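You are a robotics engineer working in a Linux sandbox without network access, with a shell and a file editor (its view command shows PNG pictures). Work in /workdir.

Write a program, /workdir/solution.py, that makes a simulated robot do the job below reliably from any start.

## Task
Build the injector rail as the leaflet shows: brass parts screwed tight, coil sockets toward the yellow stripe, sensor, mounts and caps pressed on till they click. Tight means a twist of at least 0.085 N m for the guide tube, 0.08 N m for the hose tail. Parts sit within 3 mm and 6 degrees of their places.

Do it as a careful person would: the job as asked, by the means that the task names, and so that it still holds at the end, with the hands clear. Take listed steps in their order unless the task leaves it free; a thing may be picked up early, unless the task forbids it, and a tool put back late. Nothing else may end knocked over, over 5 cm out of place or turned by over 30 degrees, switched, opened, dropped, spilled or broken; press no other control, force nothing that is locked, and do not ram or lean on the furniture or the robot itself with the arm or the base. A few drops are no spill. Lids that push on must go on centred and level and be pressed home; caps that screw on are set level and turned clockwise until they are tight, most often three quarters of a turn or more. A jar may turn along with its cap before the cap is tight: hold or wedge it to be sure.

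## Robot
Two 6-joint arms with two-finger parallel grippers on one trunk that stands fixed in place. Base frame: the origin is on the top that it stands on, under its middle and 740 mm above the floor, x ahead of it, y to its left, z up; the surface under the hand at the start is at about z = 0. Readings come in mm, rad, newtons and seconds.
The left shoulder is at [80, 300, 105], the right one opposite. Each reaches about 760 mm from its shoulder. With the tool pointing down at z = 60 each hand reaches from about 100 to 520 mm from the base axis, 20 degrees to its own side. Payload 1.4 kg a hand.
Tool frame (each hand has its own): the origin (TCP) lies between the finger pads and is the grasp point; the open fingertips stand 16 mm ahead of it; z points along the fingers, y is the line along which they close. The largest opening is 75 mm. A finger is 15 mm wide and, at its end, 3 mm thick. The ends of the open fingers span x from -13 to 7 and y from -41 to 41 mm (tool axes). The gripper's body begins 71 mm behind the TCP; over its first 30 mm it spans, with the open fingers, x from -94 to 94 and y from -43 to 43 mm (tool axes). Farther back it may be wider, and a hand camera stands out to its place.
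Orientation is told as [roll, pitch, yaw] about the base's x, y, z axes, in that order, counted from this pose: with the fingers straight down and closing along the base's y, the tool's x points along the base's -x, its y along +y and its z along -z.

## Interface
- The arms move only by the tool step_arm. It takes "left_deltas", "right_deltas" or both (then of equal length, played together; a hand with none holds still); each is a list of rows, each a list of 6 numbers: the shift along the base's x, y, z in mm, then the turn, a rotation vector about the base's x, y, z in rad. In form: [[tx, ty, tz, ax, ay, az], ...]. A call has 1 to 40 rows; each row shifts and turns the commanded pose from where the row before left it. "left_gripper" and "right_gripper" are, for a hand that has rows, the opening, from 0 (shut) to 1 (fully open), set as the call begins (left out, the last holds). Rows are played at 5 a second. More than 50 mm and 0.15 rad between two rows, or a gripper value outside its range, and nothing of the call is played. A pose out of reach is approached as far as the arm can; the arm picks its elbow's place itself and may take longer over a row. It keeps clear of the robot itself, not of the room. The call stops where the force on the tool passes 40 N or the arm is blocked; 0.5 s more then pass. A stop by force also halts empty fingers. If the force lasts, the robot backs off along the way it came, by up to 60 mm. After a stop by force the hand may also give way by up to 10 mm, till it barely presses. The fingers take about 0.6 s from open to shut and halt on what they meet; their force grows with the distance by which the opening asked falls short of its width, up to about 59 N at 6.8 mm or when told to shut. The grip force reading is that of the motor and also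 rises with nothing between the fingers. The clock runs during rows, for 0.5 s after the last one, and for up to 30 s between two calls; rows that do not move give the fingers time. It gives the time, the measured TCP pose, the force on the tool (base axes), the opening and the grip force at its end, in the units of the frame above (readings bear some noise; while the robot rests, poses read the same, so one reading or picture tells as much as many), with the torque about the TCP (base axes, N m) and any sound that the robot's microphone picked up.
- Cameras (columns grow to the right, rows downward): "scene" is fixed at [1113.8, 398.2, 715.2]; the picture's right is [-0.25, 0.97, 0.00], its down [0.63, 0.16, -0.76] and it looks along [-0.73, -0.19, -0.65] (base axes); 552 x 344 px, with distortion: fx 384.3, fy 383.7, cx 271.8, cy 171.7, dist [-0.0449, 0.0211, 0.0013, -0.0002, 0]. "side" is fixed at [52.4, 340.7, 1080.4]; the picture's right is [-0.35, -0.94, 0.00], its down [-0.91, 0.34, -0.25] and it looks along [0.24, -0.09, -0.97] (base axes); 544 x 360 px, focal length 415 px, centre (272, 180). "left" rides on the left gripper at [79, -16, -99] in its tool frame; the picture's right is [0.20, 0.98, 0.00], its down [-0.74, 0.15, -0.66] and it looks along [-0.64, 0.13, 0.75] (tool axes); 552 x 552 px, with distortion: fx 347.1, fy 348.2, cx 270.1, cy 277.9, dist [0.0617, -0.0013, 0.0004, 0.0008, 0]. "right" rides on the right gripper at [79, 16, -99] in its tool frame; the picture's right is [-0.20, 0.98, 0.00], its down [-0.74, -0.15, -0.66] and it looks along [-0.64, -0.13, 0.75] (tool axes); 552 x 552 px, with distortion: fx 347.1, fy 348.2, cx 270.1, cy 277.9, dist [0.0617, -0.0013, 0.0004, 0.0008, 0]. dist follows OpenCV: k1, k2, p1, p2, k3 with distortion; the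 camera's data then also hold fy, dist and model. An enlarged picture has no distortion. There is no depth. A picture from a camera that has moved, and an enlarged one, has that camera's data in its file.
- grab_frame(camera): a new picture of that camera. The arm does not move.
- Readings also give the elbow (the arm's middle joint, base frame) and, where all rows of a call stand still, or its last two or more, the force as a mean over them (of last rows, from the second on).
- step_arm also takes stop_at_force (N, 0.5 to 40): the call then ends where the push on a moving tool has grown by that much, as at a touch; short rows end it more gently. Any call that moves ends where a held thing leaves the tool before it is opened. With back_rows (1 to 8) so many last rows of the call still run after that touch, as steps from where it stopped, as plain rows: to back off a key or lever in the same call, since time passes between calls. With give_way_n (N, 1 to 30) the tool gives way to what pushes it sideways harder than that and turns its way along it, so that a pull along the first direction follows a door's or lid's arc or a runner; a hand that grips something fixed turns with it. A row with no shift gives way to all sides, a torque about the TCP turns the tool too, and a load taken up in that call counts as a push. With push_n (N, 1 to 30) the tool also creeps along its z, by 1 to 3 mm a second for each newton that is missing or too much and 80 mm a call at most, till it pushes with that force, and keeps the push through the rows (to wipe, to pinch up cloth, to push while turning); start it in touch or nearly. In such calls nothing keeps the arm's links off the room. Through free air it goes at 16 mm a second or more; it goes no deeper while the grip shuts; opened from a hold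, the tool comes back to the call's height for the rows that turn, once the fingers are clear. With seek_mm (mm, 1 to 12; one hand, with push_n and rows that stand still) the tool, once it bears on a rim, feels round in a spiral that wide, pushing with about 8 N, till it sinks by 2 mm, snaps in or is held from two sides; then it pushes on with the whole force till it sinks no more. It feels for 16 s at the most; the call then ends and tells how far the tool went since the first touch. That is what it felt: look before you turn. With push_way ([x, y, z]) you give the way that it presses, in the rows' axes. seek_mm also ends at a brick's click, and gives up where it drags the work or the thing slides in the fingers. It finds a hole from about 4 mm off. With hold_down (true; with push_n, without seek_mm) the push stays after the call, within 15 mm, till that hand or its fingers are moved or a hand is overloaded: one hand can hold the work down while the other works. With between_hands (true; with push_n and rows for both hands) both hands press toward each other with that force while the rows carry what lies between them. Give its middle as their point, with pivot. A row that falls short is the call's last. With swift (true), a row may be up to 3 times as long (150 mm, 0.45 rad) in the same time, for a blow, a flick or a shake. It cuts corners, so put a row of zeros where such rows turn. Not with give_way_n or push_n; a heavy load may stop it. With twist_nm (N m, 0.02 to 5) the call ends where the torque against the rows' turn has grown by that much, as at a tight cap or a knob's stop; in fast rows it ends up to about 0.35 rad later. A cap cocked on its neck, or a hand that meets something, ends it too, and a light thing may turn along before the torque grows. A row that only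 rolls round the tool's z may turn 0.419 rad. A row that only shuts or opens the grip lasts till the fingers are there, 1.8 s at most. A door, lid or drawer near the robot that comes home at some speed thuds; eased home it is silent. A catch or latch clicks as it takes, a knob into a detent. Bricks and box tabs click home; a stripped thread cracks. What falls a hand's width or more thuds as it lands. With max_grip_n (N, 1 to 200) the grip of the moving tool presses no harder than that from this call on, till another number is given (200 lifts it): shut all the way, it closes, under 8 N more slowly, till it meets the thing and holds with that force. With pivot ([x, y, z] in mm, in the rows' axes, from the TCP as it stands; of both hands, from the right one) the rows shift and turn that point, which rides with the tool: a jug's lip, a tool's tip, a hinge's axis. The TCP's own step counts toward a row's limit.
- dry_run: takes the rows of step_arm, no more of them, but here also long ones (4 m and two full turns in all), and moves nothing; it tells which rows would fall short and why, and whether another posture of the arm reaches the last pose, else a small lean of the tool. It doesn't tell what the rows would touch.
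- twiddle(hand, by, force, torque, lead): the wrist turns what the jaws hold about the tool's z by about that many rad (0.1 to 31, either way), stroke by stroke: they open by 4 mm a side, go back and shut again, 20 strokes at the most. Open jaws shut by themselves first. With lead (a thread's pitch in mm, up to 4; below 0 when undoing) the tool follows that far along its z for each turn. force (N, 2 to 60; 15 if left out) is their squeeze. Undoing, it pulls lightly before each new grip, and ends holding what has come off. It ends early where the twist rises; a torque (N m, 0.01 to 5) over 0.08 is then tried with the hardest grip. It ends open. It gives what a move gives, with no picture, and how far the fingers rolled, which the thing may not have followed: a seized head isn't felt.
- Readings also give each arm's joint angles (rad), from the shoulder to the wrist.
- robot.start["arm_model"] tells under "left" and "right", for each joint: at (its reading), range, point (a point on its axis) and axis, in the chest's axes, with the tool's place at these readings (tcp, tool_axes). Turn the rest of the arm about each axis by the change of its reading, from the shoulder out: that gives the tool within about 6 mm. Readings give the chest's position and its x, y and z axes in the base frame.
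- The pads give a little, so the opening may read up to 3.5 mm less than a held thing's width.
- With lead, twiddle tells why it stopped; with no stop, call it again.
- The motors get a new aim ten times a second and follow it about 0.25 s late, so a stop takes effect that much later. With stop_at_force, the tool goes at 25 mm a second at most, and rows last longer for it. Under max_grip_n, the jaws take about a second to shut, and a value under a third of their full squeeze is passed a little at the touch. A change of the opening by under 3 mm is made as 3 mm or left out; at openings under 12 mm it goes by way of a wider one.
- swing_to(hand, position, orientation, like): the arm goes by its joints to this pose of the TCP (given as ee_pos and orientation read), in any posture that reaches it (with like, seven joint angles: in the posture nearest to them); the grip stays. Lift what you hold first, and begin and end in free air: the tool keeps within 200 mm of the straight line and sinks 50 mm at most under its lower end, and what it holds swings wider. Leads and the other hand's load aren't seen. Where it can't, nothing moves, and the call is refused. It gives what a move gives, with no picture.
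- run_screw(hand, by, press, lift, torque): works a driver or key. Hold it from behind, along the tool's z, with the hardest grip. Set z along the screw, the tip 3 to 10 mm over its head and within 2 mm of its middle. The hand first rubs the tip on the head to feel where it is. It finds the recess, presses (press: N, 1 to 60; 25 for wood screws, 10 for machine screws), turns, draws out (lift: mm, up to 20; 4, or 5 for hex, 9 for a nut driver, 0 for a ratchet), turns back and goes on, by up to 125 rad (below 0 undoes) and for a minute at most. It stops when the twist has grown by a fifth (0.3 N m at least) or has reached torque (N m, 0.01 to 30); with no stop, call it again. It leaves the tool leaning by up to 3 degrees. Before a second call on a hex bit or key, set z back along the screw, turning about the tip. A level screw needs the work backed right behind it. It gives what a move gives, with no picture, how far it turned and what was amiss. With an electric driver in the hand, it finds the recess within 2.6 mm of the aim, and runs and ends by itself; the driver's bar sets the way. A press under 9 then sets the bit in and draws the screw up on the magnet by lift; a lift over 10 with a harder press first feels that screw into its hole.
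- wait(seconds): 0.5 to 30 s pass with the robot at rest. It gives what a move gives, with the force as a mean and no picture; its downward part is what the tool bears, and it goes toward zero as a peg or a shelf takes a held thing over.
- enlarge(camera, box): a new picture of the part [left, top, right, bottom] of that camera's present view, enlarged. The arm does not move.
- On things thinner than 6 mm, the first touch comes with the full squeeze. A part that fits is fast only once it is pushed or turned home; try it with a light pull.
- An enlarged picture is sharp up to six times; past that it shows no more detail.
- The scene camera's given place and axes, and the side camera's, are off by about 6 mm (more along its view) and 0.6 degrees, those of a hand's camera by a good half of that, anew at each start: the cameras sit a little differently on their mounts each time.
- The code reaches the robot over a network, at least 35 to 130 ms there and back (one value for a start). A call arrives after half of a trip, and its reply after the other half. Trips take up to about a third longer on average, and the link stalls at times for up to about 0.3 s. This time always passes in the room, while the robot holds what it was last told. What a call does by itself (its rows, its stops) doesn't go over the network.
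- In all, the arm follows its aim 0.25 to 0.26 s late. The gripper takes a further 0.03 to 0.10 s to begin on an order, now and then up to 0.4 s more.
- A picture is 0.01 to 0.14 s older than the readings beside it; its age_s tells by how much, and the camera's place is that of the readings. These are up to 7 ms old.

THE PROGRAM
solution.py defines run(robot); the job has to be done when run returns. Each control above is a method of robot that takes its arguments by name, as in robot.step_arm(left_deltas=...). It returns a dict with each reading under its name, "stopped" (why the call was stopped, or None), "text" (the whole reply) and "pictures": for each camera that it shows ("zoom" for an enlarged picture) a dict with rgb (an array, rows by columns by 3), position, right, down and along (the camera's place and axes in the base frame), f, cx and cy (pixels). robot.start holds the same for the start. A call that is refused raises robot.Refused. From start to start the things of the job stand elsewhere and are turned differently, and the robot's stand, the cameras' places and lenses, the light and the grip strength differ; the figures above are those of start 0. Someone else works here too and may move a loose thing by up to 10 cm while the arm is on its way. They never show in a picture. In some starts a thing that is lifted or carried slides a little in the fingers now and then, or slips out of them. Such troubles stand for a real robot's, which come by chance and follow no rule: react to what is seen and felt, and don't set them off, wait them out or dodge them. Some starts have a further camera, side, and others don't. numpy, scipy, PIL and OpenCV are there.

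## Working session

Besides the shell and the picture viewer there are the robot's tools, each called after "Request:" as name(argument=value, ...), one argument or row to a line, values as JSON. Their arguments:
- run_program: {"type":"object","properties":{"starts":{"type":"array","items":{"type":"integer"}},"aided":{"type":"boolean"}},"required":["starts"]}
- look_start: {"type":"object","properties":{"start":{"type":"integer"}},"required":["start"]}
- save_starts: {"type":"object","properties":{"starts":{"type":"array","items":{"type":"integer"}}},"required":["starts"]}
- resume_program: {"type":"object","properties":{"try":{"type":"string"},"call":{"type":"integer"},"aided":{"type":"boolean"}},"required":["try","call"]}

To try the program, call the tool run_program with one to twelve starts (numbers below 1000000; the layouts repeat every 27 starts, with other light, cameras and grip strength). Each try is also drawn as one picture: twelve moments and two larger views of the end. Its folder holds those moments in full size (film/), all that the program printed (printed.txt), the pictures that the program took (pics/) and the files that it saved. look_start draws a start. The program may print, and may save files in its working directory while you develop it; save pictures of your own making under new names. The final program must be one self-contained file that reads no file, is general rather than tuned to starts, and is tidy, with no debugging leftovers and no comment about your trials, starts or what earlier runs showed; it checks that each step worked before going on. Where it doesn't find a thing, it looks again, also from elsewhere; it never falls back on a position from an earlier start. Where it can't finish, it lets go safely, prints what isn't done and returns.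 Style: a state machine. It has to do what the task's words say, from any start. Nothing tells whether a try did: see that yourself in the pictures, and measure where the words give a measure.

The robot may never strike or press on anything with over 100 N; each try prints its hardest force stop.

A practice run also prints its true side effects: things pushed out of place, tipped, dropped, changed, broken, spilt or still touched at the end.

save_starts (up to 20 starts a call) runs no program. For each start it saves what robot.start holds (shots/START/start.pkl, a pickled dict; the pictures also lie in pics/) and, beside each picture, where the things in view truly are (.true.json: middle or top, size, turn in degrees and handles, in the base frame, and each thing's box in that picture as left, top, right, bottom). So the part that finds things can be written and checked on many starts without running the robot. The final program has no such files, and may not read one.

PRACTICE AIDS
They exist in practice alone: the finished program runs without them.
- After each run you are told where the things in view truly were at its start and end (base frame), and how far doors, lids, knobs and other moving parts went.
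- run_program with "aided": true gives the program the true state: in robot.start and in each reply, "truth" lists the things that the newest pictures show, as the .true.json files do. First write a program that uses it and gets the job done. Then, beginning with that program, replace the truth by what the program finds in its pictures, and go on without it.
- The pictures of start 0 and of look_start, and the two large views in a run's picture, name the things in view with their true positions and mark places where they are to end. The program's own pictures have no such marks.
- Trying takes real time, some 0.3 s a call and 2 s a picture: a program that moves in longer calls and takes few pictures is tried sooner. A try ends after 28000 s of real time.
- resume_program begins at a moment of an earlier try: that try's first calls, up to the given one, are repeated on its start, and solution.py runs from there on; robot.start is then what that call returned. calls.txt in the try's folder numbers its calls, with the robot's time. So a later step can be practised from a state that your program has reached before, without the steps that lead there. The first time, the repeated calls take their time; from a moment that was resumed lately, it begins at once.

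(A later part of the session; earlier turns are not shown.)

```bash
cd /workdir && cp -r src dev/src_ctx14 && wc -l src/*.py && cat src/h_plan.py
```

```text
   183 src/a_geo.py
   100 src/b_models.py
    81 src/b_parts.py
   232 src/c_vision.py
   192 src/d_calib.py
   321 src/d_find.py
   181 src/e_room.py
   169 src/f_arm.py
   174 src/g_bench.py
   342 src/h_plan.py
   162 src/i_eyes.py
   567 src/j_job.py
  2704 total
# ------------------------------------------------------------------ planning

TIP_CORNERS = np.array([(x, y, 16.0) for x in (-4.8, 4.8) for y in (-1, 1)])
TIP_CLEARANCE, PAD = 2.5, 8.0
PICK_HOVER, RAKE_HOVER, SEAT_HOVER, LET_GO = 38.0, 32.0, 6.0, 7.0


def between_fingers(kind, held, margin=0.0):
    """Where the closing fingers meet a part: the least and the greatest y."""
    x, y, z = apply(held, kind.skin).T
    met = y[(z < 16 + margin) & (x < 4.8 + margin) & (x > 0.9 * z - 19.2 - 1.35 * margin)]
    return np.array([met.min(), met.max()]) if len(met) else np.zeros(2)


def across_socket(kind, held):
    return kind is COIL and abs(held[1, 0]) > 0.95


def on_nut(kind, held):
    return kind.paint == "brass" and np.ptp(between_fingers(kind, held, -4.0)) > 22.5


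def grip_width(kind, held):
    """The opening with which a part is held."""
    return 42.0 if across_socket(kind, held) else 25.5 if on_nut(kind, held) else 2 * kind.radius


def centred(kind, held):
    """A part's pose in the tool's frame after the closing fingers have centred and squared it."""
    axis = held[:3, 2]
    point = apply(held, (0, 0, -(held[:3, 3] - [0, 0, PAD]) @ axis))
    hinge = np.cross(axis, axis * [1, 0, 1])
    square = turn(hinge / (norm(hinge) + 1e-9) * math.asin(abs(axis[1])))
    held = pose(square, point * [1, 0, 1]) @ shift(*-point) @ held
    return held @ pose(rz(math.atan(held[1, 1] / held[1, 0]))) @ shift(-6) if across_socket(kind, held) else held


def misfit(kind, held):
    """By how much the fingers may close on something else than the section that they should take."""
    spans = np.array([np.ptp(between_fingers(kind, held, margin)) for margin in (-1.0, 1.0)])
    return 0.0 if on_nut(kind, held) else np.abs(spans - grip_width(kind, held)).max()


def clearance(T, width):
    """The height of the hand's lowest point."""
    balls = tool_balls("left", width)
    return (balls[:, :3] @ T[2, :3] + T[2, 3] - balls[:, 3]).min()


class Grasp:
    """A way to take a part. tool: the tool's pose in the part's place; held: the part's pose in the tool's frame."""

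    def __init__(self, kind, rest, tool, width, cost):
        self.tool, self.width, self.cost = tool, width, cost
        self.held = centred(kind, inv(tool) @ rest)


def plain_grasp(kind, stance, cost, R, height, skew=0.0):
    """The pads on the part's axis, or as near to it as the table lets them."""
    rest = kind.stances[stance]
    aside = 6 * across_socket(kind, inv(pose(R)) @ rest)
    T = pose(R, apply(rest, (aside, 0, height))) @ shift(z=-PAD)
    width = 2 * (kind.radius + aside) / math.cos(skew) + 16 * abs(math.tan(skew))
    lift = max(0.0, TIP_CLEARANCE - apply(T, TIP_CORNERS * [1, width / 2 + 7, 1])[:, 2].min()) / -R[2, 2]
    grasp = Grasp(kind, rest, T @ shift(z=-lift), width, cost)
    return grasp if lift < 11 and misfit(kind, grasp.held) < 1 and not on_nut(kind, grasp.held) else None


def grasps_for(kind, stance):
    """The usual ways to take a part in some stance, the best first. A positive tilt brings the camera down."""
    grasps = []
    if stance in LYING:
        for spin, tilt, lean, skew, k in itertools.product(
                (0, 180), (48, 44, 38, 30, 20, 10, 0, -15, -30), (0, 10, -10, 20, -20),
                (0, 12, -12, 22, -22, 32, -32), range(len(kind.grips))):
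            spread_of_pads = (kind.radius * abs(math.sin(skew * DEG)) + 4.8) / math.cos(skew * DEG)
            low, high = kind.body[0] + spread_of_pads, kind.body[1] - spread_of_pads
            if low < high and not (k and (lean or skew)):
                R = rx(lean * DEG) @ rz((spin + skew) * DEG) @ ry(-tilt * DEG) @ DOWN
                cost = abs(tilt) / 15 + abs(lean) / 3 + (skew / 7) ** 2 + k / 2
                height = kind.grips[k] if kind.length > 30 or abs(tilt) > 35 else kind.grips[k] - 4
                height = max((low + high) / 2, min(height, high - 3)) if skew else height
                options = (plain_grasp(kind, stance, cost + more / 2, R, height + more, skew * DEG)
                           for more in (0, 2, 4, 6) if not more or height + more < high + 2)
                grasps.append(next(filter(None, options), None))
    else:
        heights = kind.grips if stance == "upright" else [kind.length - h for h in kind.grips]
        for spin, tilt, k in itertools.product(range(0, 360, 15), (0, 10, 20, 30, 38, 45, 50, 55, -15, -30, -38),
                                               range(len(heights))):
            awkward = 3 * (kind is COIL and abs(math.sin(spin * DEG)) > 0.4)
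            R = rz(spin * DEG) @ ry(-tilt * DEG) @ DOWN
            grasps.append(plain_grasp(kind, stance, abs(tilt) / 5 + k + awkward, R, heights[k]))
    return sorted(filter(None, grasps), key=lambda grasp: grasp.cost)


GRASPS = {(kind, stance): grasps_for(kind, stance) for kind in KINDS for stance in kind.stances}


class Move:
    """Taking a part with one arm and putting it down again. into: the slot, or else result: the part afterwards."""

    def __init__(self, arm, grasp, opening, cost, held):
        self.arm, self.grasp, self.opening, self.cost, self.held = arm, grasp, opening, cost, held
        self.tilt = math.atan2(-held[0, 2], -held[2, 2])
        self.goal = self.into = self.result = None

    @property
    def target(self):
        """The pose in which the part is left."""
        return self.goal @ self.held

    def ending(self, cost, goal, into=None, result=None):
        move = Move(self.arm, self.grasp, self.opening, self.cost + cost, self.held)
        move.goal, move.into, move.result = goal, into, result
        return move


def release_width(kind, move):
    """The opening with which a part is left on the table."""
    return min(move.opening, grip_width(kind, move.held) + 18)


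def cheapest(options):
    return min(options, key=lambda option: option[0], default=None)


class Planner:
    """Finds the next move that brings a part toward its slot. A daring one goes nearer to things and to limits."""

    def __init__(self, bench, arms, part, slot, daring, ignored=()):
        self.bench, self.arms, self.part, self.slot, self.kind = bench, arms, part, slot, part.kind
        self.margin, self.daring, self.memory = 2.0 if daring else 4.0, daring, {}
        self.blocks = {arm: bench.blocks(arm, [part, *ignored]) for arm in arms}
        self.to_base = {arm: inv(arm.base) for arm in arms}

    def once(self, work, *arguments, key=None):
        """What some work gives; it is done only the first time."""
        key = (work, key or arguments)
        if key not in self.memory:
            self.memory[key] = work(*arguments)
        return self.memory[key]

    def space(self, arm, width):
        return Space(arm, self.blocks[arm], width)

    def postures(self, arm, T, rise):
        """The postures at a pose and some way above it; None where the arm has none."""
        postures = []
        for z in (0, rise):
            postures.append(inverse(self.to_base[arm] @ shift(z=z) @ T, arm.hand))
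            if joint_room(postures[-1]) < 0.02 or arm.room_at(postures[-1]) < (0.035 if self.daring else 0.06):
                return None
        return postures

    def price(self, arm, T, width, rise, floor=0.0):
        """What it costs to come down to a pose from some way above it; None where that can't be done."""
        postures, space = self.postures(arm, T, rise), self.once(self.space, arm, width)
        room = space.room(postures[0], floor) if postures else -1
        if room < self.margin or space.room(postures[1]) < self.margin or self.bench.is_barred(T):
            return None
        failures = sum(likeness(T, other) for other in self.bench.failed_poses)
        strain = max(0.0, 0.25 - min(map(arm.room_at, postures)), STRAIGHT_ELBOW + 0.1 - postures[1][2])
        return max(0.0, 10 - room) / 2 + 10 * strain + 8 * failures

    def picks(self, part):
        """The ways to take a part, the cheapest for each way of holding it."""
        found = {}
        for arm, grasp in itertools.product(self.arms, GRASPS[self.kind, part.stance]):
            key = self.hold(arm, grasp.held, 0.4)
            for extra, cost in ((18, 0), (11, 1.5)):
                if grasp.cost < min(found[key].cost if key in found else 99, 15 + 99 * (part is self.part)):
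                    opening = min(round(grasp.width + extra), FULL_WIDTH)
                    price = self.price(arm, part.place @ grasp.tool, opening, PICK_HOVER, part.place[2, 3])
                    if price is not None:
                        if key not in found or grasp.cost + price + cost < found[key].cost:
                            found[key] = Move(arm, grasp, opening, grasp.cost + price + cost, grasp.held)
                        break
        return sorted(found.values(), key=lambda move: move.cost)

    def hold(self, arm, held, fineness=1.0):
        """A key that is the same for grasps that hold the part alike."""
        numbers = [*held[:3, 3], *50 * held[:3, 2], *10 * held[:3, 0] * (self.kind is COIL)]
        return (arm, *np.round(np.array(numbers) * fineness))

    def seating(self, pick):
        """The best (cost, tool pose) that puts a held part home, or None."""
        options, rise = [], self.slot.entry + 2 * SEAT_HOVER - self.slot.pose[2, 3] + 10
        handy = (-68 if self.kind is SENSOR else -8) < pick.tilt / DEG < 36
        for spin in range(0, 1 if self.kind is COIL else 360, 10) if handy else ():
            T = self.slot.pose @ pose(rz(spin * DEG)) @ inv(pick.held)
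            price = self.price(pick.arm, T, grip_width(self.kind, pick.held) + LET_GO, rise)
            if price is not None:
                options.append((price + abs(pick.arm.solve(T, 0)[5]) / 2, T))
        return cheapest(options)

    def endings(self, pick, stance):
        """Tool poses, in the frame of the new place, that leave the part in some stance; with their costs."""
        held, options = pick.held, []
        rolls = (0, 16, -16, 45, -45, 75, -75) if self.kind is COIL else (0, 180, 12, -12, 168, -168)
        for lean, roll in itertools.product((0, 4, -4, 8, -8, 12, -12), rolls if stance in LYING else [0]):
            spin = roll * DEG + (0 if self.kind is COIL else math.atan2(held[1, 0], held[1, 1]))
            T = pose(ry(lean * DEG)) @ self.kind.stances[stance] @ pose(rz(spin))
            T = self.kind.resting(T) @ inv(held)
            if T[2, 2] < 0 and clearance(T, grip_width(self.kind, held) + LET_GO) > TIP_CLEARANCE - 1.5:
                options.append((abs(lean) / 2 + 2 * bool(roll % 180), T))
        return sorted(options, key=lambda option: option[0])[:3]

    def putting(self, pick, result):
        """The best (cost, tool pose) that leaves a held part as result; a round one may stand turned any way."""
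        options, width = [], release_width(self.kind, pick)
        for cost, T in self.once(self.endings, pick, result.stance, key=(self.hold(pick.arm, pick.held), result.stance)):
            for spin in [0] if directed(self.kind, result.stance) else range(0, 360, 20):
                if not options or cost + 0.5 < cheapest(options)[0]:
                    goal = result.place @ pose(rz(spin * DEG)) @ T
                    price = self.price(pick.arm, goal, width, PICK_HOVER)
                    options += [] if price is None else [(cost + price, goal)]
        return cheapest(options)

    def finish(self, pick, result=None):
        """The move that starts with a pick and ends in the slot, or else as result; None if there is none."""
        key = self.hold(pick.arm, pick.held)
        if result is None:
            option = self.once(self.seating, pick, key=key)
            return option and pick.ending(*option, into=self.slot)
        option = self.once(self.putting, pick, result, key=(key, result))
        return option and pick.ending(*option, result=result)

    def best_move(self, part, result=None):
        best = None
        for pick in self.once(self.picks, part)[:40]:
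            if best and pick.cost >= best.cost:
                break
            move = self.finish(pick, result)
            best = move if move and (best is None or move.cost < best.cost) else best
        return best

    def stopovers(self):
        """Places and stances in which the part might be put down on its way."""
        target = self.slot.pose[:3, 3]
        groups = [[min(self.arms, key=lambda arm: norm(arm.shoulder - target))]] + [self.arms] * (len(self.arms) > 1)
        states = []
        for group in groups:
            spots = self.bench.free_spots(group, (2 * target + self.part.centre) / 3, [self.part])
            for stance, spot in itertools.product(self.kind.stances, spots):
                if self.part.stance in (stance, *self.kind.rare) or stance not in ("inverted", *self.kind.rare):
                    out = math.atan2(*(spot - group[0].shoulder[:2])[::-1])
                    turns = (90, -90, 135, -135, 180, 0) if directed(self.kind, stance) else (0,)
                    states += [Part(self.kind, stance, flat(*spot, out + a * DEG)) for a in turns]
        return states

    def search(self, part, depth):
        """The first move of the best way that it finds with so many stopovers; its cost is that of the whole way."""
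        if depth == 0:
            return self.best_move(part)
        moves, last_stance = [], "lying" if self.kind is SENSOR else "upright"
        for result in self.once(self.stopovers):
            if result is not part and (depth > 1 or result.stance == last_stance):
                move = self.best_move(part, result)
                then = move and self.once(self.search, result, depth - 1)
                if then:
                    move.cost += then.cost + 6
                    moves.append(move)
                    if len(moves) > 2 or part is not self.part:
                        break
        return min(moves, key=lambda move: move.cost, default=None)

    def next_move(self):
        best = None
        for depth in range(4):
            move = self.search(self.part, depth)
            if move and (best is None or move.cost < best.cost):
                best = move
            if best and best.cost < 10 * (depth + 1) + self.once(self.picks, self.part)[0].cost:
                break
        return best

    def rakes(self, course):
        """Poses, with their costs, from which the closed fingers can draw the part along the table in some direction."""
        part, back = self.part, -rz(course)[:, 0]
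        points = apply(part.pose, part.kind.skin) - part.place[:3, 3]
        points = points[np.abs(points @ rz(course)[:, 1]) < 8]
        top, edge, front = points[:, 2].max(), (points @ back).max(), (points @ back).min()
        for tilt, lean, yaw, spin in itertools.product((-20, 0, 20, 40, 50, 56, 60, 63, 68), (0, 20, -20, 38, -38),
                                                       (0, 5, -5, 10), (90, -90)):
            R = rz(course + yaw * DEG) @ ry(tilt * DEG) @ rx(lean * DEG) @ rz(spin * DEG) @ DOWN
            cost, slope = abs(tilt - 20) / 20 + abs(lean) / 10 + abs(yaw) / 5, math.tan(max(tilt, 0) * DEG)
            tips = [(more, back * (edge + 6 + depth * slope) + (top - depth) * UP)
                    for more, depth in ((0, top - 3), (2, 8), (5, 3))]
            for more, tip in tips + [(10, top * UP), (13, back * (front + 5) + top * UP)]:
                yield cost + more, pose(R, part.place[:3, 3] + tip - 16 * R[:, 2])

    def strokes(self, course):
        """The shifts in some direction for which the part has a free path."""
        path = np.outer(np.arange(0, 121, 10), rz(course)[:, 0])
        room = distances(self.blocks[self.arms[0]], self.part.centre + path)
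        free = np.minimum.accumulate(room) >= min(room[0], self.kind.radius + 5 + 12 * (self.part.stance in LYING))
        return path[4::2][free[4::2]]

    def gain(self, way):
        """What it would cost to take the part after a shift."""
        moved = Part(self.kind, self.part.stance, shift(*way) @ self.part.place)
        remote = min(abs(norm(moved.centre - arm.shoulder) - 350) for arm in self.arms) / 20
        return remote + min([pick.cost for pick in self.picks(moved)], default=30)

    def nudge(self):
        """A way to draw the part to where it can be taken: the arm, the tool's first pose and its shift; or None."""
        floor, found = self.part.place[2, 3], []
        options = [(*rake, course) for course in np.arange(0, 360, 20) * DEG for rake in self.rakes(course)]
        for (cost, T, course), arm in itertools.product(sorted(options, key=lambda option: option[0]), self.arms):
            prices = []
            for way in [np.zeros(3), *self.once(self.strokes, course)]:
                prices.append(self.price(arm, shift(*way) @ T, 0, RAKE_HOVER, floor))
                if prices[-1] is None:
                    break
                if way.any():
                    total = cost + max(prices) + norm(way) / 15 + self.once(self.gain, way, key=tuple(way))
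                    found.append((total, arm, T, way))
            if len(found) > 1500:
                break
        return cheapest(found)[1:] if found else None

    def hindrance(self):
        """The loose part that has to go before the part can be drawn nearer; or None."""
        others = sorted((other for other in self.bench.parts if other is not self.part),
                        key=lambda other: norm(other.centre - self.part.centre))
        for count, other in enumerate(others[:3], 1):
            if Planner(self.bench, self.arms, self.part, self.slot, True, others[:count]).nudge():
                return other
        return None

    def still_suits(self, move, place):
        """Whether a move's grasp can be made with the part a little off its place."""
        self.margin, self.daring = 1.5, True
        return self.price(move.arm, place @ move.grasp.tool, move.opening, PICK_HOVER, place[2, 3]) is not None

    def amend(self, move, held):
        """The rest of a move, planned anew for the part as it really sits in the fingers."""
        pick = Move(move.arm, move.grasp, move.opening, 0.0, held)
        self.memory = {(self.picks, (self.part,)): [pick]}
        return self.finish(pick, move.result) or self.next_move()
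```

```bash
cd /workdir && cat src/j_job.py
```

```text
# ------------------------------------------------------------------- the job

MOST_EFFORT = 80
THREAD = 8 * math.pi
TIGHT_TWIST = 0.1
PROOF_TURN = 30 * DEG
PRESS_FORCES = (10, 16, 21, 26, 31, 34)
LEANS = np.array([0, 10, 20, 28, 36, 44]) * DEG


def widest_sweep(yaws):
    """The first yaw and the span of the longest unbroken run in some yaws that go clockwise in steps of 5 degrees."""
    runs = itertools.groupby(enumerate(yaws), lambda pair: round(pair[1] / 5 / DEG + pair[0]) % 72)
    run = max((list(run) for _, run in runs), key=len)
    return run[0][1], (len(run) - 1) * 5 * DEG


class Job:
    """The state machine. Each state is a method that returns the next state."""

    def __init__(self, robot):
        self.robot, self.calibration = robot, Calibration(robot.start)
        self.arms = [Arm(robot, hand, self.calibration) for hand in HANDS]
        self.bench = Bench(self.calibration, self.arms)
        self.eyes = Eyes(self.bench)
        self.slot = self.part = self.planner = self.move = self.nudge = None
        self.held = self.aimed = self.taken_at = self.hover = None
        self.offset, self.slant, self.reviewed, self.mishaps = np.eye(4), pose(DOWN), False, []

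    def run(self):
        state = self.start
        while state:
            try:
                state = state()
            except Exception as trouble:
                print("Trouble:", trouble)
                state = {self.put_back: self.back_off, self.back_off: self.get_bearings, self.finish: None}.get(
                    state, self.put_back)

    # Helpers

    def use(self, arm):
        for other in self.arms:
            if other is not arm and not other.parked:
                self.eyes.travel(other, park_posture(other.hand))
                other.parked = True
        self.arm = arm or self.arm
        return arm

    def spend(self, effort):
        """Counts the work on the present slot, so that it can't go on for ever."""
        self.slot.effort += effort
        if self.slot.effort > MOST_EFFORT:
            raise Trouble("too many attempts at the " + self.slot.kind.name)

    def wake(self, arm):
        """Gets an arm ready that has not worked yet, and takes in what it sees."""
        arm.awake, bench, first = True, self.bench, not self.calibration.x.any()
        views = self.eyes.survey(self.use(arm))
        if first and not find_rail(views, self.calibration):
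            arm.follow([arm.q, park_posture(arm.hand)])
            arm.parked = True
            return
        if first:
            bench.find_leaflet(views)
        else:
            for view in sorted(views, key=lambda view: -rail_marks_shown(view, self.calibration)):
                sight_rail(view, self.calibration)
        views += self.eyes.calibrate(arm)
        if first or bench.leaflet is None:
            bench.find_leaflet(views)
        if first or arm.calibrated:
            bench.update([bench.prepare(view) for view in views])

    def inspect(self, point):
        """Looks at a place from near by, with the arm that suits best. Gives whether that could be done."""
        for arm in sorted(self.arms, key=lambda arm: norm(arm.shoulder - point) - 200 * (arm is self.arm)):
            if arm.calibrated and self.eyes.go_to_see(self.use(arm), point, self.slot.viewpoints):
                self.bench.update([self.eyes.look(arm)[0]])
                return True
        return False

    def has_lead(self):
        return any(part.kind is self.slot.kind and part.score > 0.42 and part.setbacks < 2 for part in self.bench.parts)

    def clicked(self):
        return any(arm.snapped for arm in self.arms)

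    def carry(self, T):
        self.eyes.travel(self.arm, self.arm.solve(T, 0), load=load_balls(self.part.kind, self.held))
        self.must_hold()

    def must_hold(self):
        if abs(self.arm.width + 1 - grip_width(self.part.kind, self.move.grasp.held)) > 4:
            raise Trouble("the %s is not held as it should be" % self.part.kind.name)

    def measure_hold(self, view=None):
        """Looks at how the part sits in the fingers. Gives how far that is from the plan, in mm and degrees."""
        held = self.eyes.held_part(self.arm, self.part.kind, self.held, view)
        self.held = self.held if held is None else held
        return norm((self.held - self.move.held)[:3, 3]), angle(self.held[:3, 2], self.move.held[:3, 2]) / DEG

    def tool_for(self, height=0.0):
        """The tool's pose that brings the held part to some height over its target."""
        spin = 0 if self.part.kind is COIL else heading(inv(self.held) @ self.move.held)
        return inv(self.offset) @ shift(z=height) @ self.move.target @ inv(self.held @ pose(rz(spin)))

    def foot(self):
        return (self.offset @ self.arm.pose @ self.held)[:3, 3]

    def sink(self):
        """Lowers the held part with a light push for as long as it goes down. Gives the height of its foot."""
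        height = self.foot()[2]
        for count in range(7):
            self.arm.push(3, rows=7)
            self.must_hold()
            before, height = height, self.foot()[2]
            if height < self.slot.rest or count and before - height < 0.6:
                break
        return height

    def correct_offset(self, others=()):
        """Looks at the rail, to learn what error the calibration has left in this posture. Gives the view."""
        view, rail = self.eyes.look(self.arm, others)
        if rail is not None:
            self.offset = inv(rail.pose) @ inv(view.camera)
        return view

    def over(self, yaw, z):
        """The pose of a tool that stands over the slot at some height, and then leans about its fingers."""
        return pose(rz(yaw), apply(inv(self.offset), (*self.slot.pose[:2, 3], z))) @ self.slant

    def postures_over(self, arm, z, width):
        """The yaws at which a tool can stand over the slot, as {yaw: posture}, clockwise in order."""
        space = Space(arm, self.bench.blocks(arm, [self.slot]), width)
        free = []
        for yaw in np.arange(0, 360, 5) * DEG:
            q, above = arm.solve(self.over(yaw, z), 0.1), arm.solve(self.over(yaw, z + 30), 0.02)
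            if (q is not None and above is not None and above[2] > STRAIGHT_ELBOW and space.room(q) > 0.5
                    and not self.bench.is_barred(self.over(yaw, z))):
                free.append((yaw, q))
        return dict(sorted(free, key=lambda pair: -pair[1][5]))

    def free_yaws(self, z, width, merit=bool):
        """Chooses the arm for the part in the slot, and the least lean whose yaws merit a 1. Gives the postures."""
        options, reach, self.offset = [], shift(z=-PAD if width else -16), np.eye(4)
        arms = sorted((arm for arm in self.arms if arm.calibrated),
                      key=lambda arm: (self.slot.worked_by.count(arm) // 2, arm is not self.arm))
        for lean, arm in itertools.product(LEANS, arms):
            self.slant = reach @ pose(ry(-lean) @ DOWN) @ reach
            postures = self.postures_over(arm, z, width)
            if postures:
                options.append((-merit(list(postures)), arm, self.slant, postures))
                if options[-1][0] <= -1:
                    break
        if not options:
            raise Trouble("no room over the " + self.slot.kind.name)
        _, arm, self.slant, postures = cheapest(options)
        self.slot.worked_by.append(self.use(arm))
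        return postures

    def permits(self, arm, T, out=np.eye(4)):
        """Whether the robot lets an arm into a pose and out of it by some shift. If not, the pose is barred."""
        postures = [arm.solve(T, 0), arm.solve(out @ T, 0)]
        if all(q is not None and (guard_room(q, arm.hand) >= 60 or arm.is_allowed(q)) for q in postures):
            return True
        self.bench.barred_poses.append(T)
        return False

    def come_down(self, yaw, z, width):
        arm = self.arm
        if not self.permits(arm, self.over(yaw, z), shift(z=30)):
            raise Trouble("the arm may not go over the " + self.slot.kind.name)
        self.eyes.travel(arm, arm.solve(self.over(yaw, z + 30), 0), width)
        arm.settle(self.over(yaw, z + 30), 2.0, tries=2)
        self.correct_offset()
        arm.slide(self.over(yaw, z + 22), 8)
        arm.slide(self.over(yaw, z), 8)
        if arm.settle(self.over(yaw, z), 1.0, tries=3) > 3 and arm.settle(self.over(yaw, z), 1.5, tries=4) > 5:
            raise Trouble("the hand didn't get to the " + self.slot.kind.name)

    def arc(self, first, last, z):
        yaws = np.linspace(first, last, math.ceil(abs(last - first) / 0.135) + 2)[1:]
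        return [self.arm.aim_at(self.over(yaw, z)) for yaw in yaws]

    def stroke(self, first, sweep, z, width, pushing=False, **options):
        """Grips the part in the slot, turns it clockwise, lets go and turns back. Gives the turn and any stop."""
        arm = self.arm
        arm.settle(self.over(first, z), 1.0, tries=3)
        arm.grip(0)
        if arm.width < 2 * self.slot.kind.radius - 5:
            raise Trouble("the fingers missed the " + self.slot.kind.name)
        aims = self.arc(first, first - sweep, z)
        stopped = arm.push(2, aims, **options) if pushing else arm.play(aims, **options)
        turned = sweep / 2 + wrap(first - sweep / 2 - heading(arm.pose[:3, :3] @ DOWN))
        arm.grip(width)
        arm.play(self.arc(first - turned, first, z))
        return turned, stopped

    # States

    def start(self):
        for arm in self.arms:
            arm.follow([arm.q, np.array([arm.q[0], -0.2, 1.25, 1.45, 0, 0])], 0)
        self.arms[1].follow([self.arms[1].q, park_posture("right")])
        self.arms[1].parked = True
        return self.get_bearings

    def get_bearings(self):
        if any(arm.calibrated for arm in self.arms):
            return self.choose_slot
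        asleep = [arm for arm in self.arms if not arm.awake]
        if not asleep:
            print("The rail was not found.")
            return self.finish
        self.wake(asleep[0])
        return self.get_bearings

    def choose_slot(self):
        self.slot = next((slot for slot in self.bench.slots if not slot.done), self.slot)
        if self.slot.done:
            return self.finish if self.reviewed else self.review
        if self.slot.effort > MOST_EFFORT:
            return self.finish
        return self.check if self.slot.filled else self.find

    def find(self):
        while self.mishaps:
            self.inspect(self.mishaps.pop())
        parts = [part for part in self.bench.parts if part.kind is self.slot.kind and part.setbacks < 4]
        if not parts:
            return self.search
        self.spend(0.3)
        part = max(parts, key=lambda part: 3 * min(part.score, 0.5) - part.setbacks - norm(part.centre) / 2000)
        part.setbacks += 1
        if not self.inspect(part.centre):
            self.part = part
            return self.plan if part.score > 0.5 else self.find
        part = next((other for other in self.bench.parts if other.kind is part.kind and overlap(other, part)), part)
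        self.part = self.eyes.loose_part(self.arm, part)
        if self.part is None:
            self.bench.dismissed.append(part)
            return self.find
        return self.find if part.kind is COIL and self.part.clarity < CLEAR and part.setbacks < 2 else self.plan

    def search(self):
        self.spend(5)
        bench, kind = self.bench, self.slot.kind
        bench.parts = [part for part in bench.parts if part.kind.paint != kind.paint]
        bench.fallen.add(kind)
        self.slot.searches += 1
        if self.slot.searches % 2 == 0:
            return self.comb
        if self.slot.searches > 1:
            bench.dismissed = bench.dismissed[1::2]
        for arm in sorted(self.arms, key=lambda arm: arm is not self.arm):
            if not arm.awake:
                self.wake(arm)
            elif arm.calibrated:
                bench.update([bench.prepare(view) for view in self.eyes.survey(self.use(arm))])
            if self.has_lead() and self.slot.searches == 1:
                return self.find
        for part in in_holder(kind):
            bench.enter(part)
        return self.find

    def comb(self):
        spots = self.slot.unseen or self.bench.lookouts()
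        while spots and not self.has_lead():
            spots.sort(key=lambda spot: -norm(spot - self.arm.pose[:3, 3]))
            self.inspect(spots.pop())
        self.slot.unseen = spots
        return self.find

    def plan(self):
        self.spend(0.5)
        ready = [arm for arm in self.arms if arm.calibrated]
        groups = [ready] + [self.arms] * any(not arm.awake for arm in self.arms)
        for daring, group in itertools.product((False, True), groups):
            self.planner = Planner(self.bench, group, self.part, self.slot, daring)
            self.move = self.planner.next_move()
            if self.move:
                return self.approach
        return self.reach_behind

    def reach_behind(self):
        self.spend(0.5)
        self.nudge = self.planner.nudge()
        if self.nudge is None:
            return self.make_way
        arm, T, way = self.nudge
        self.part.setbacks = 0
        if not arm.awake:
            self.wake(arm)
            return self.find
        if not (self.permits(arm, T, shift(z=RAKE_HOVER)) and self.permits(arm, T, shift(*way))):
            return self.reach_behind
        self.eyes.travel(self.use(arm), arm.solve(shift(z=RAKE_HOVER) @ T, 0), 0)
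        return self.draw_nearer

    def make_way(self):
        other = self.planner.hindrance()
        if other is None:
            raise Trouble("no way to take the " + self.part.kind.name)
        self.part, self.planner = other, Planner(self.bench, self.planner.arms, other, self.slot, True)
        return self.reach_behind

    def draw_nearer(self):
        self.spend(1)
        part, (arm, T, way), correction = self.part, self.nudge, np.zeros(3)
        self.bench.failed_poses.append(T)
        hover = shift(z=RAKE_HOVER) @ T
        for _ in range(5):
            arm.settle(shift(*correction) @ hover, 2.0, tries=3)
            seen = displacement(self.eyes.zoom(arm, part.centre, 60), part)
            if seen is None or arm.solve(shift(*seen) @ T, -0.05) is None:
                return self.find
            if norm((arm.pose - hover)[:2, 3] - seen[:2]) < 2:
                break
            correction += 0.7 * (seen - correction)
        arm.push(2, rows=18)
        arm.play(between(arm.command, shift(*way @ arm.base[:3, :3]) @ arm.command, 4, 1))
        self.bench.enter(Part(part.kind, part.stance, shift(*way) @ part.place, 0.45, 900))
        self.bench.fallen.add(part.kind)
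        self.mishaps.append(part.centre + way / 4)
        arm.rise(PICK_HOVER)
        return self.find

    def approach(self):
        arm, grasp, part = self.move.arm, self.move.grasp, self.part
        if not arm.awake:
            self.wake(arm)
            part.setbacks = 0
            return self.find
        self.aimed, out = part.place @ grasp.tool, shift(z=PICK_HOVER)
        if not (self.permits(arm, self.aimed, out) and self.permits(arm, self.move.goal)):
            return self.plan
        self.eyes.travel(self.use(arm), arm.solve(out @ self.aimed, 0), self.move.opening)
        self.part = self.eyes.loose_part(arm, part)
        if self.part is None:
            self.bench.failed_poses.append(self.aimed)
            return self.find if self.inspect(part.centre) else self.search
        place = self.part.place if directed(part.kind, part.stance) else pose(part.place[:3, :3], self.part.place[:3, 3])
        if (self.part.stance != part.stance or abs(heading(inv(part.place) @ place)) > 20 * DEG
                or not self.planner.still_suits(self.move, place)):
            return self.plan
        self.aimed = self.taken_at = place @ grasp.tool
        self.hover = out @ self.taken_at
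        return self.pick

    def pick(self):
        arm, T = self.arm, self.taken_at
        near = T @ small(0.75 * gap(T, self.hover))
        arm.slide(near)
        arm.settle(near, 2.0, tries=2)
        arm.slide(T, 8)
        if arm.settle(T, 1.0, tries=3) > 3 and arm.settle(T, 1.5, tries=4) > 6:
            raise Trouble("the hand didn't get to the " + self.part.kind.name)
        self.held, self.offset = centred(self.part.kind, inv(arm.pose) @ self.part.pose), np.eye(4)
        arm.grip(0)
        self.bench.forget(self.part)
        self.must_hold()
        arm.slide(self.hover, 10)
        if arm.pose[2, 3] < T[2, 3] + 10:
            raise Trouble("what the fingers hold doesn't come loose")
        self.must_hold()
        self.measure_hold()
        return self.aim

    def aim(self):
        move = self.planner.amend(self.move, self.held)
        if move is None:
            raise Trouble("the %s sits badly in the fingers" % self.part.kind.name)
        self.move, self.aimed = move, move.goal
        return self.align if move.into else self.set_down

    def set_down(self):
        arm, move, self.offset = self.arm, self.move, np.eye(4)
        self.carry(self.tool_for(PICK_HOVER))
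        mm, degrees = self.measure_hold()
        if mm > 2.5 or degrees > 3:
            self.spend(1)
            return self.aim
        arm.slide(self.tool_for(6), 10)
        arm.slide(self.tool_for(), 3)
        arm.settle(self.tool_for(), 1.0, tries=2)
        arm.grip(release_width(self.part.kind, move))
        self.bench.enter(move.result)
        self.part, self.held, self.aimed = move.result, None, None
        arm.rise(PICK_HOVER)
        return self.plan

    def align(self):
        arm, slot, kind = self.arm, self.slot, self.slot.kind
        entry = slot.entry - slot.pose[2, 3]
        self.carry(self.tool_for(entry + 2 * SEAT_HOVER + 4))
        arm.slide(self.tool_for(entry + SEAT_HOVER), 6)
        for _ in range(4):
            self.must_hold()
            view = self.correct_offset([(kind.model, arm.pose @ self.held)])
            mm, degrees = self.measure_hold(None if kind is COIL else view)
            if mm > 5 or degrees > 6:
                self.spend(1)
                arm.rise(15)
                return self.aim
            miss = norm(self.foot()[:2] - slot.pose[:2, 3])
            arm.slide(self.tool_for(entry + SEAT_HOVER - 3), 4)
            arm.settle(self.tool_for(entry + SEAT_HOVER - 3), 0.5, self.held[:3, 3], 5)
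            if miss < 2.5:
                break
        self.must_hold()
        return self.insert

    def insert(self):
        arm, slot = self.arm, self.slot
        for each in self.arms:
            each.snapped = False
        if self.sink() > slot.rest + 1.3:
            found = arm.push(6, rows=3, seek_mm=4)
            high = self.sink() > slot.rest + 1.3 + slot.misses + 2 * (slot.fastening == "screw")
            astray = not found and norm(self.foot()[:2] - slot.pose[:2, 3]) > 4.5
            if (high or astray) and not arm.snapped:
                arm.rise(slot.entry + SEAT_HOVER - self.foot()[2])
                slot.misses += 1
                self.spend(4)
                if slot.misses % 4 == 0:
                    raise Trouble("the %s doesn't go in as it is held" % slot.kind.name)
                return self.align
        slot.filled, slot.fast, slot.seen = True, arm.snapped, shift(z=slot.rest - slot.pose[2, 3]) @ slot.pose
        return self.let_go

    def let_go(self):
        arm = self.arm
        arm.slide(arm.pose, 5)
        arm.grip(grip_width(self.slot.kind, self.held) + LET_GO)
        self.held = self.aimed = None
        arm.rise(45)
        return self.check

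    def check(self):
        slot = self.slot
        self.spend(1)
        seen = self.eyes.seated_part(self.arm, slot) if norm(self.arm.pose[:3, 3] - slot.pose[:3, 3]) < 120 else None
        for _ in range(2):
            if seen is None and self.inspect(slot.pose[:3, 3] + 10 * UP):
                seen = self.eyes.seated_part(self.arm, slot)
        if seen is None:
            slot.filled = False
            self.bench.fallen.add(slot.kind)
            raise Trouble("the %s is not in its place" % slot.kind.name)
        slot.seen, d = seen, gap(slot.pose, seen)
        if slot.fastening == "screw" and not (slot.fast and d[2] < 2):
            return self.screw
        if slot.fastening == "press" and not (slot.fast and d[2] < 3):
            return self.press
        if slot.kind is COIL and abs(d[5]) > 2.5 * DEG:
            return self.turn_coil
        slot.done = True
        return self.choose_slot

    def screw(self):
        slot, kind = self.slot, self.slot.kind
        self.spend(5)
        width, z = 2 * kind.radius + 11, slot.pose[2, 3] + kind.grips[-1] + PAD + 3
        first, sweep = widest_sweep(list(self.free_yaws(z, width, lambda yaws: widest_sweep(yaws)[1] / 1.2)))
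        left = THREAD + 0.3
        self.come_down(first, z, width)
        for count in range(math.ceil(THREAD / max(sweep, 1.0)) + 6):
            turned, stopped = self.stroke(first, min(sweep, left), z, width, count == 0, twist_nm=TIGHT_TWIST)
            left -= turned
            if stopped or left < 0.2:
                before = self.eyes.seated_part(self.arm, slot)
                self.stroke(first, PROOF_TURN, z, width)
                after = self.eyes.seated_part(self.arm, slot)
                slot.fast = (before is not None and after is not None
                             and abs(wrap(6 * (heading(after) - heading(before)))) < 6 * 12 * DEG)
                if slot.fast:
                    break
                left = max(left - PROOF_TURN, 1.6)
        self.arm.rise(40)
        return self.check

    def press(self):
        slot, kind = self.slot, self.slot.kind
        self.spend(5)
        gripping, slot.presses = slot.presses % 3 == 1, slot.presses + 1
        width, z = (2 * kind.radius + 11, kind.grips[-1] + PAD) if gripping else (0, kind.length + 16 + 4)
        z += slot.seen[2, 3]
        postures, arm = self.free_yaws(z, width), self.arm
        yaw = min(postures, key=lambda yaw: 2 * abs(postures[yaw][5]) + abs(postures[yaw][5] - arm.q[5]))
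        self.come_down(yaw, z, width)
        if gripping:
            arm.grip(0)
        else:
            arm.push(4, rows=4)
        q = arm.read_q
        for force in PRESS_FORCES:
            if self.clicked() or arm.bear_down(q, force):
                break
        slot.firm_presses += arm.reading[arm.hand + "_contact_force"][2] > 25
        slot.fast = self.clicked() or slot.firm_presses > 3
        arm.bear_down(q, 0)
        arm.grip(width)
        arm.rise(35)
        return self.check

    def turn_coil(self):
        slot = self.slot
        self.spend(3)
        width, z = 2 * COIL.radius + LET_GO, slot.seen[2, 3] + COIL.grips[-1] + PAD
        error = wrap(heading(slot.seen) - heading(slot.pose))
        postures = self.free_yaws(z, width, lambda yaws: np.abs(np.cos(np.array(yaws) - error)).max() + 0.1)
        yaw = min(postures, key=lambda yaw: abs(math.sin(yaw - error)) + 0.01 * abs(postures[yaw][5]))
        self.come_down(yaw, z, width)
        self.arm.grip(0)
        error += wrap(yaw - heading(self.arm.pose[:3, :3] @ DOWN))
        self.arm.play(self.arc(yaw, yaw - error, z))
        self.arm.grip(width)
        self.arm.rise(45)
        return self.check

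    def put_back(self):
        arm = self.arm
        if self.slot is not None:
            self.slot.effort += 2
        if self.aimed is not None:
            self.bench.failed_poses.append(self.aimed)
        if self.held is not None:
            self.bench.fallen.add(self.part.kind)
            if arm.width > 4:
                if norm((arm.pose - self.taken_at)[:3, 3]) > PICK_HOVER + 15:
                    arm.rise(20)
                    self.eyes.travel(arm, arm.solve(self.hover, 0), load=load_balls(self.part.kind, self.held))
                arm.slide(self.taken_at, 6)
        return self.back_off

    def back_off(self):
        arm = self.arm
        if self.held is not None:
            self.bench.enter(self.part)
            self.mishaps.append(arm.pose[:3, 3] * [1, 1, 0])
        self.held = self.aimed = None
        if arm.reading[arm.hand + "_gripper_force"] > 5 and arm.width > 4:
            arm.grip(min(arm.width + 12, FULL_WIDTH))
        if self.hover is not None and norm((arm.pose - self.taken_at)[:3, 3]) < PICK_HOVER - 10:
            arm.slide(self.hover, 10)
        elif arm.pose[2, 3] < 130:
            arm.rise(35)
        return self.get_bearings

    def review(self):
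        self.reviewed = True
        for slot in self.bench.slots:
            if slot.done and slot.kind is COIL:
                slot.done, slot.effort = False, MOST_EFFORT / 2
        return self.choose_slot

    def finish(self):
        for slot in self.bench.slots:
            if not slot.done:
                print("Not done: the %s at %+d mm along the rail" % (slot.kind.name, slot.pose[1, 3]))
        self.use(None)


def run(robot):
    Job(robot).run()
```

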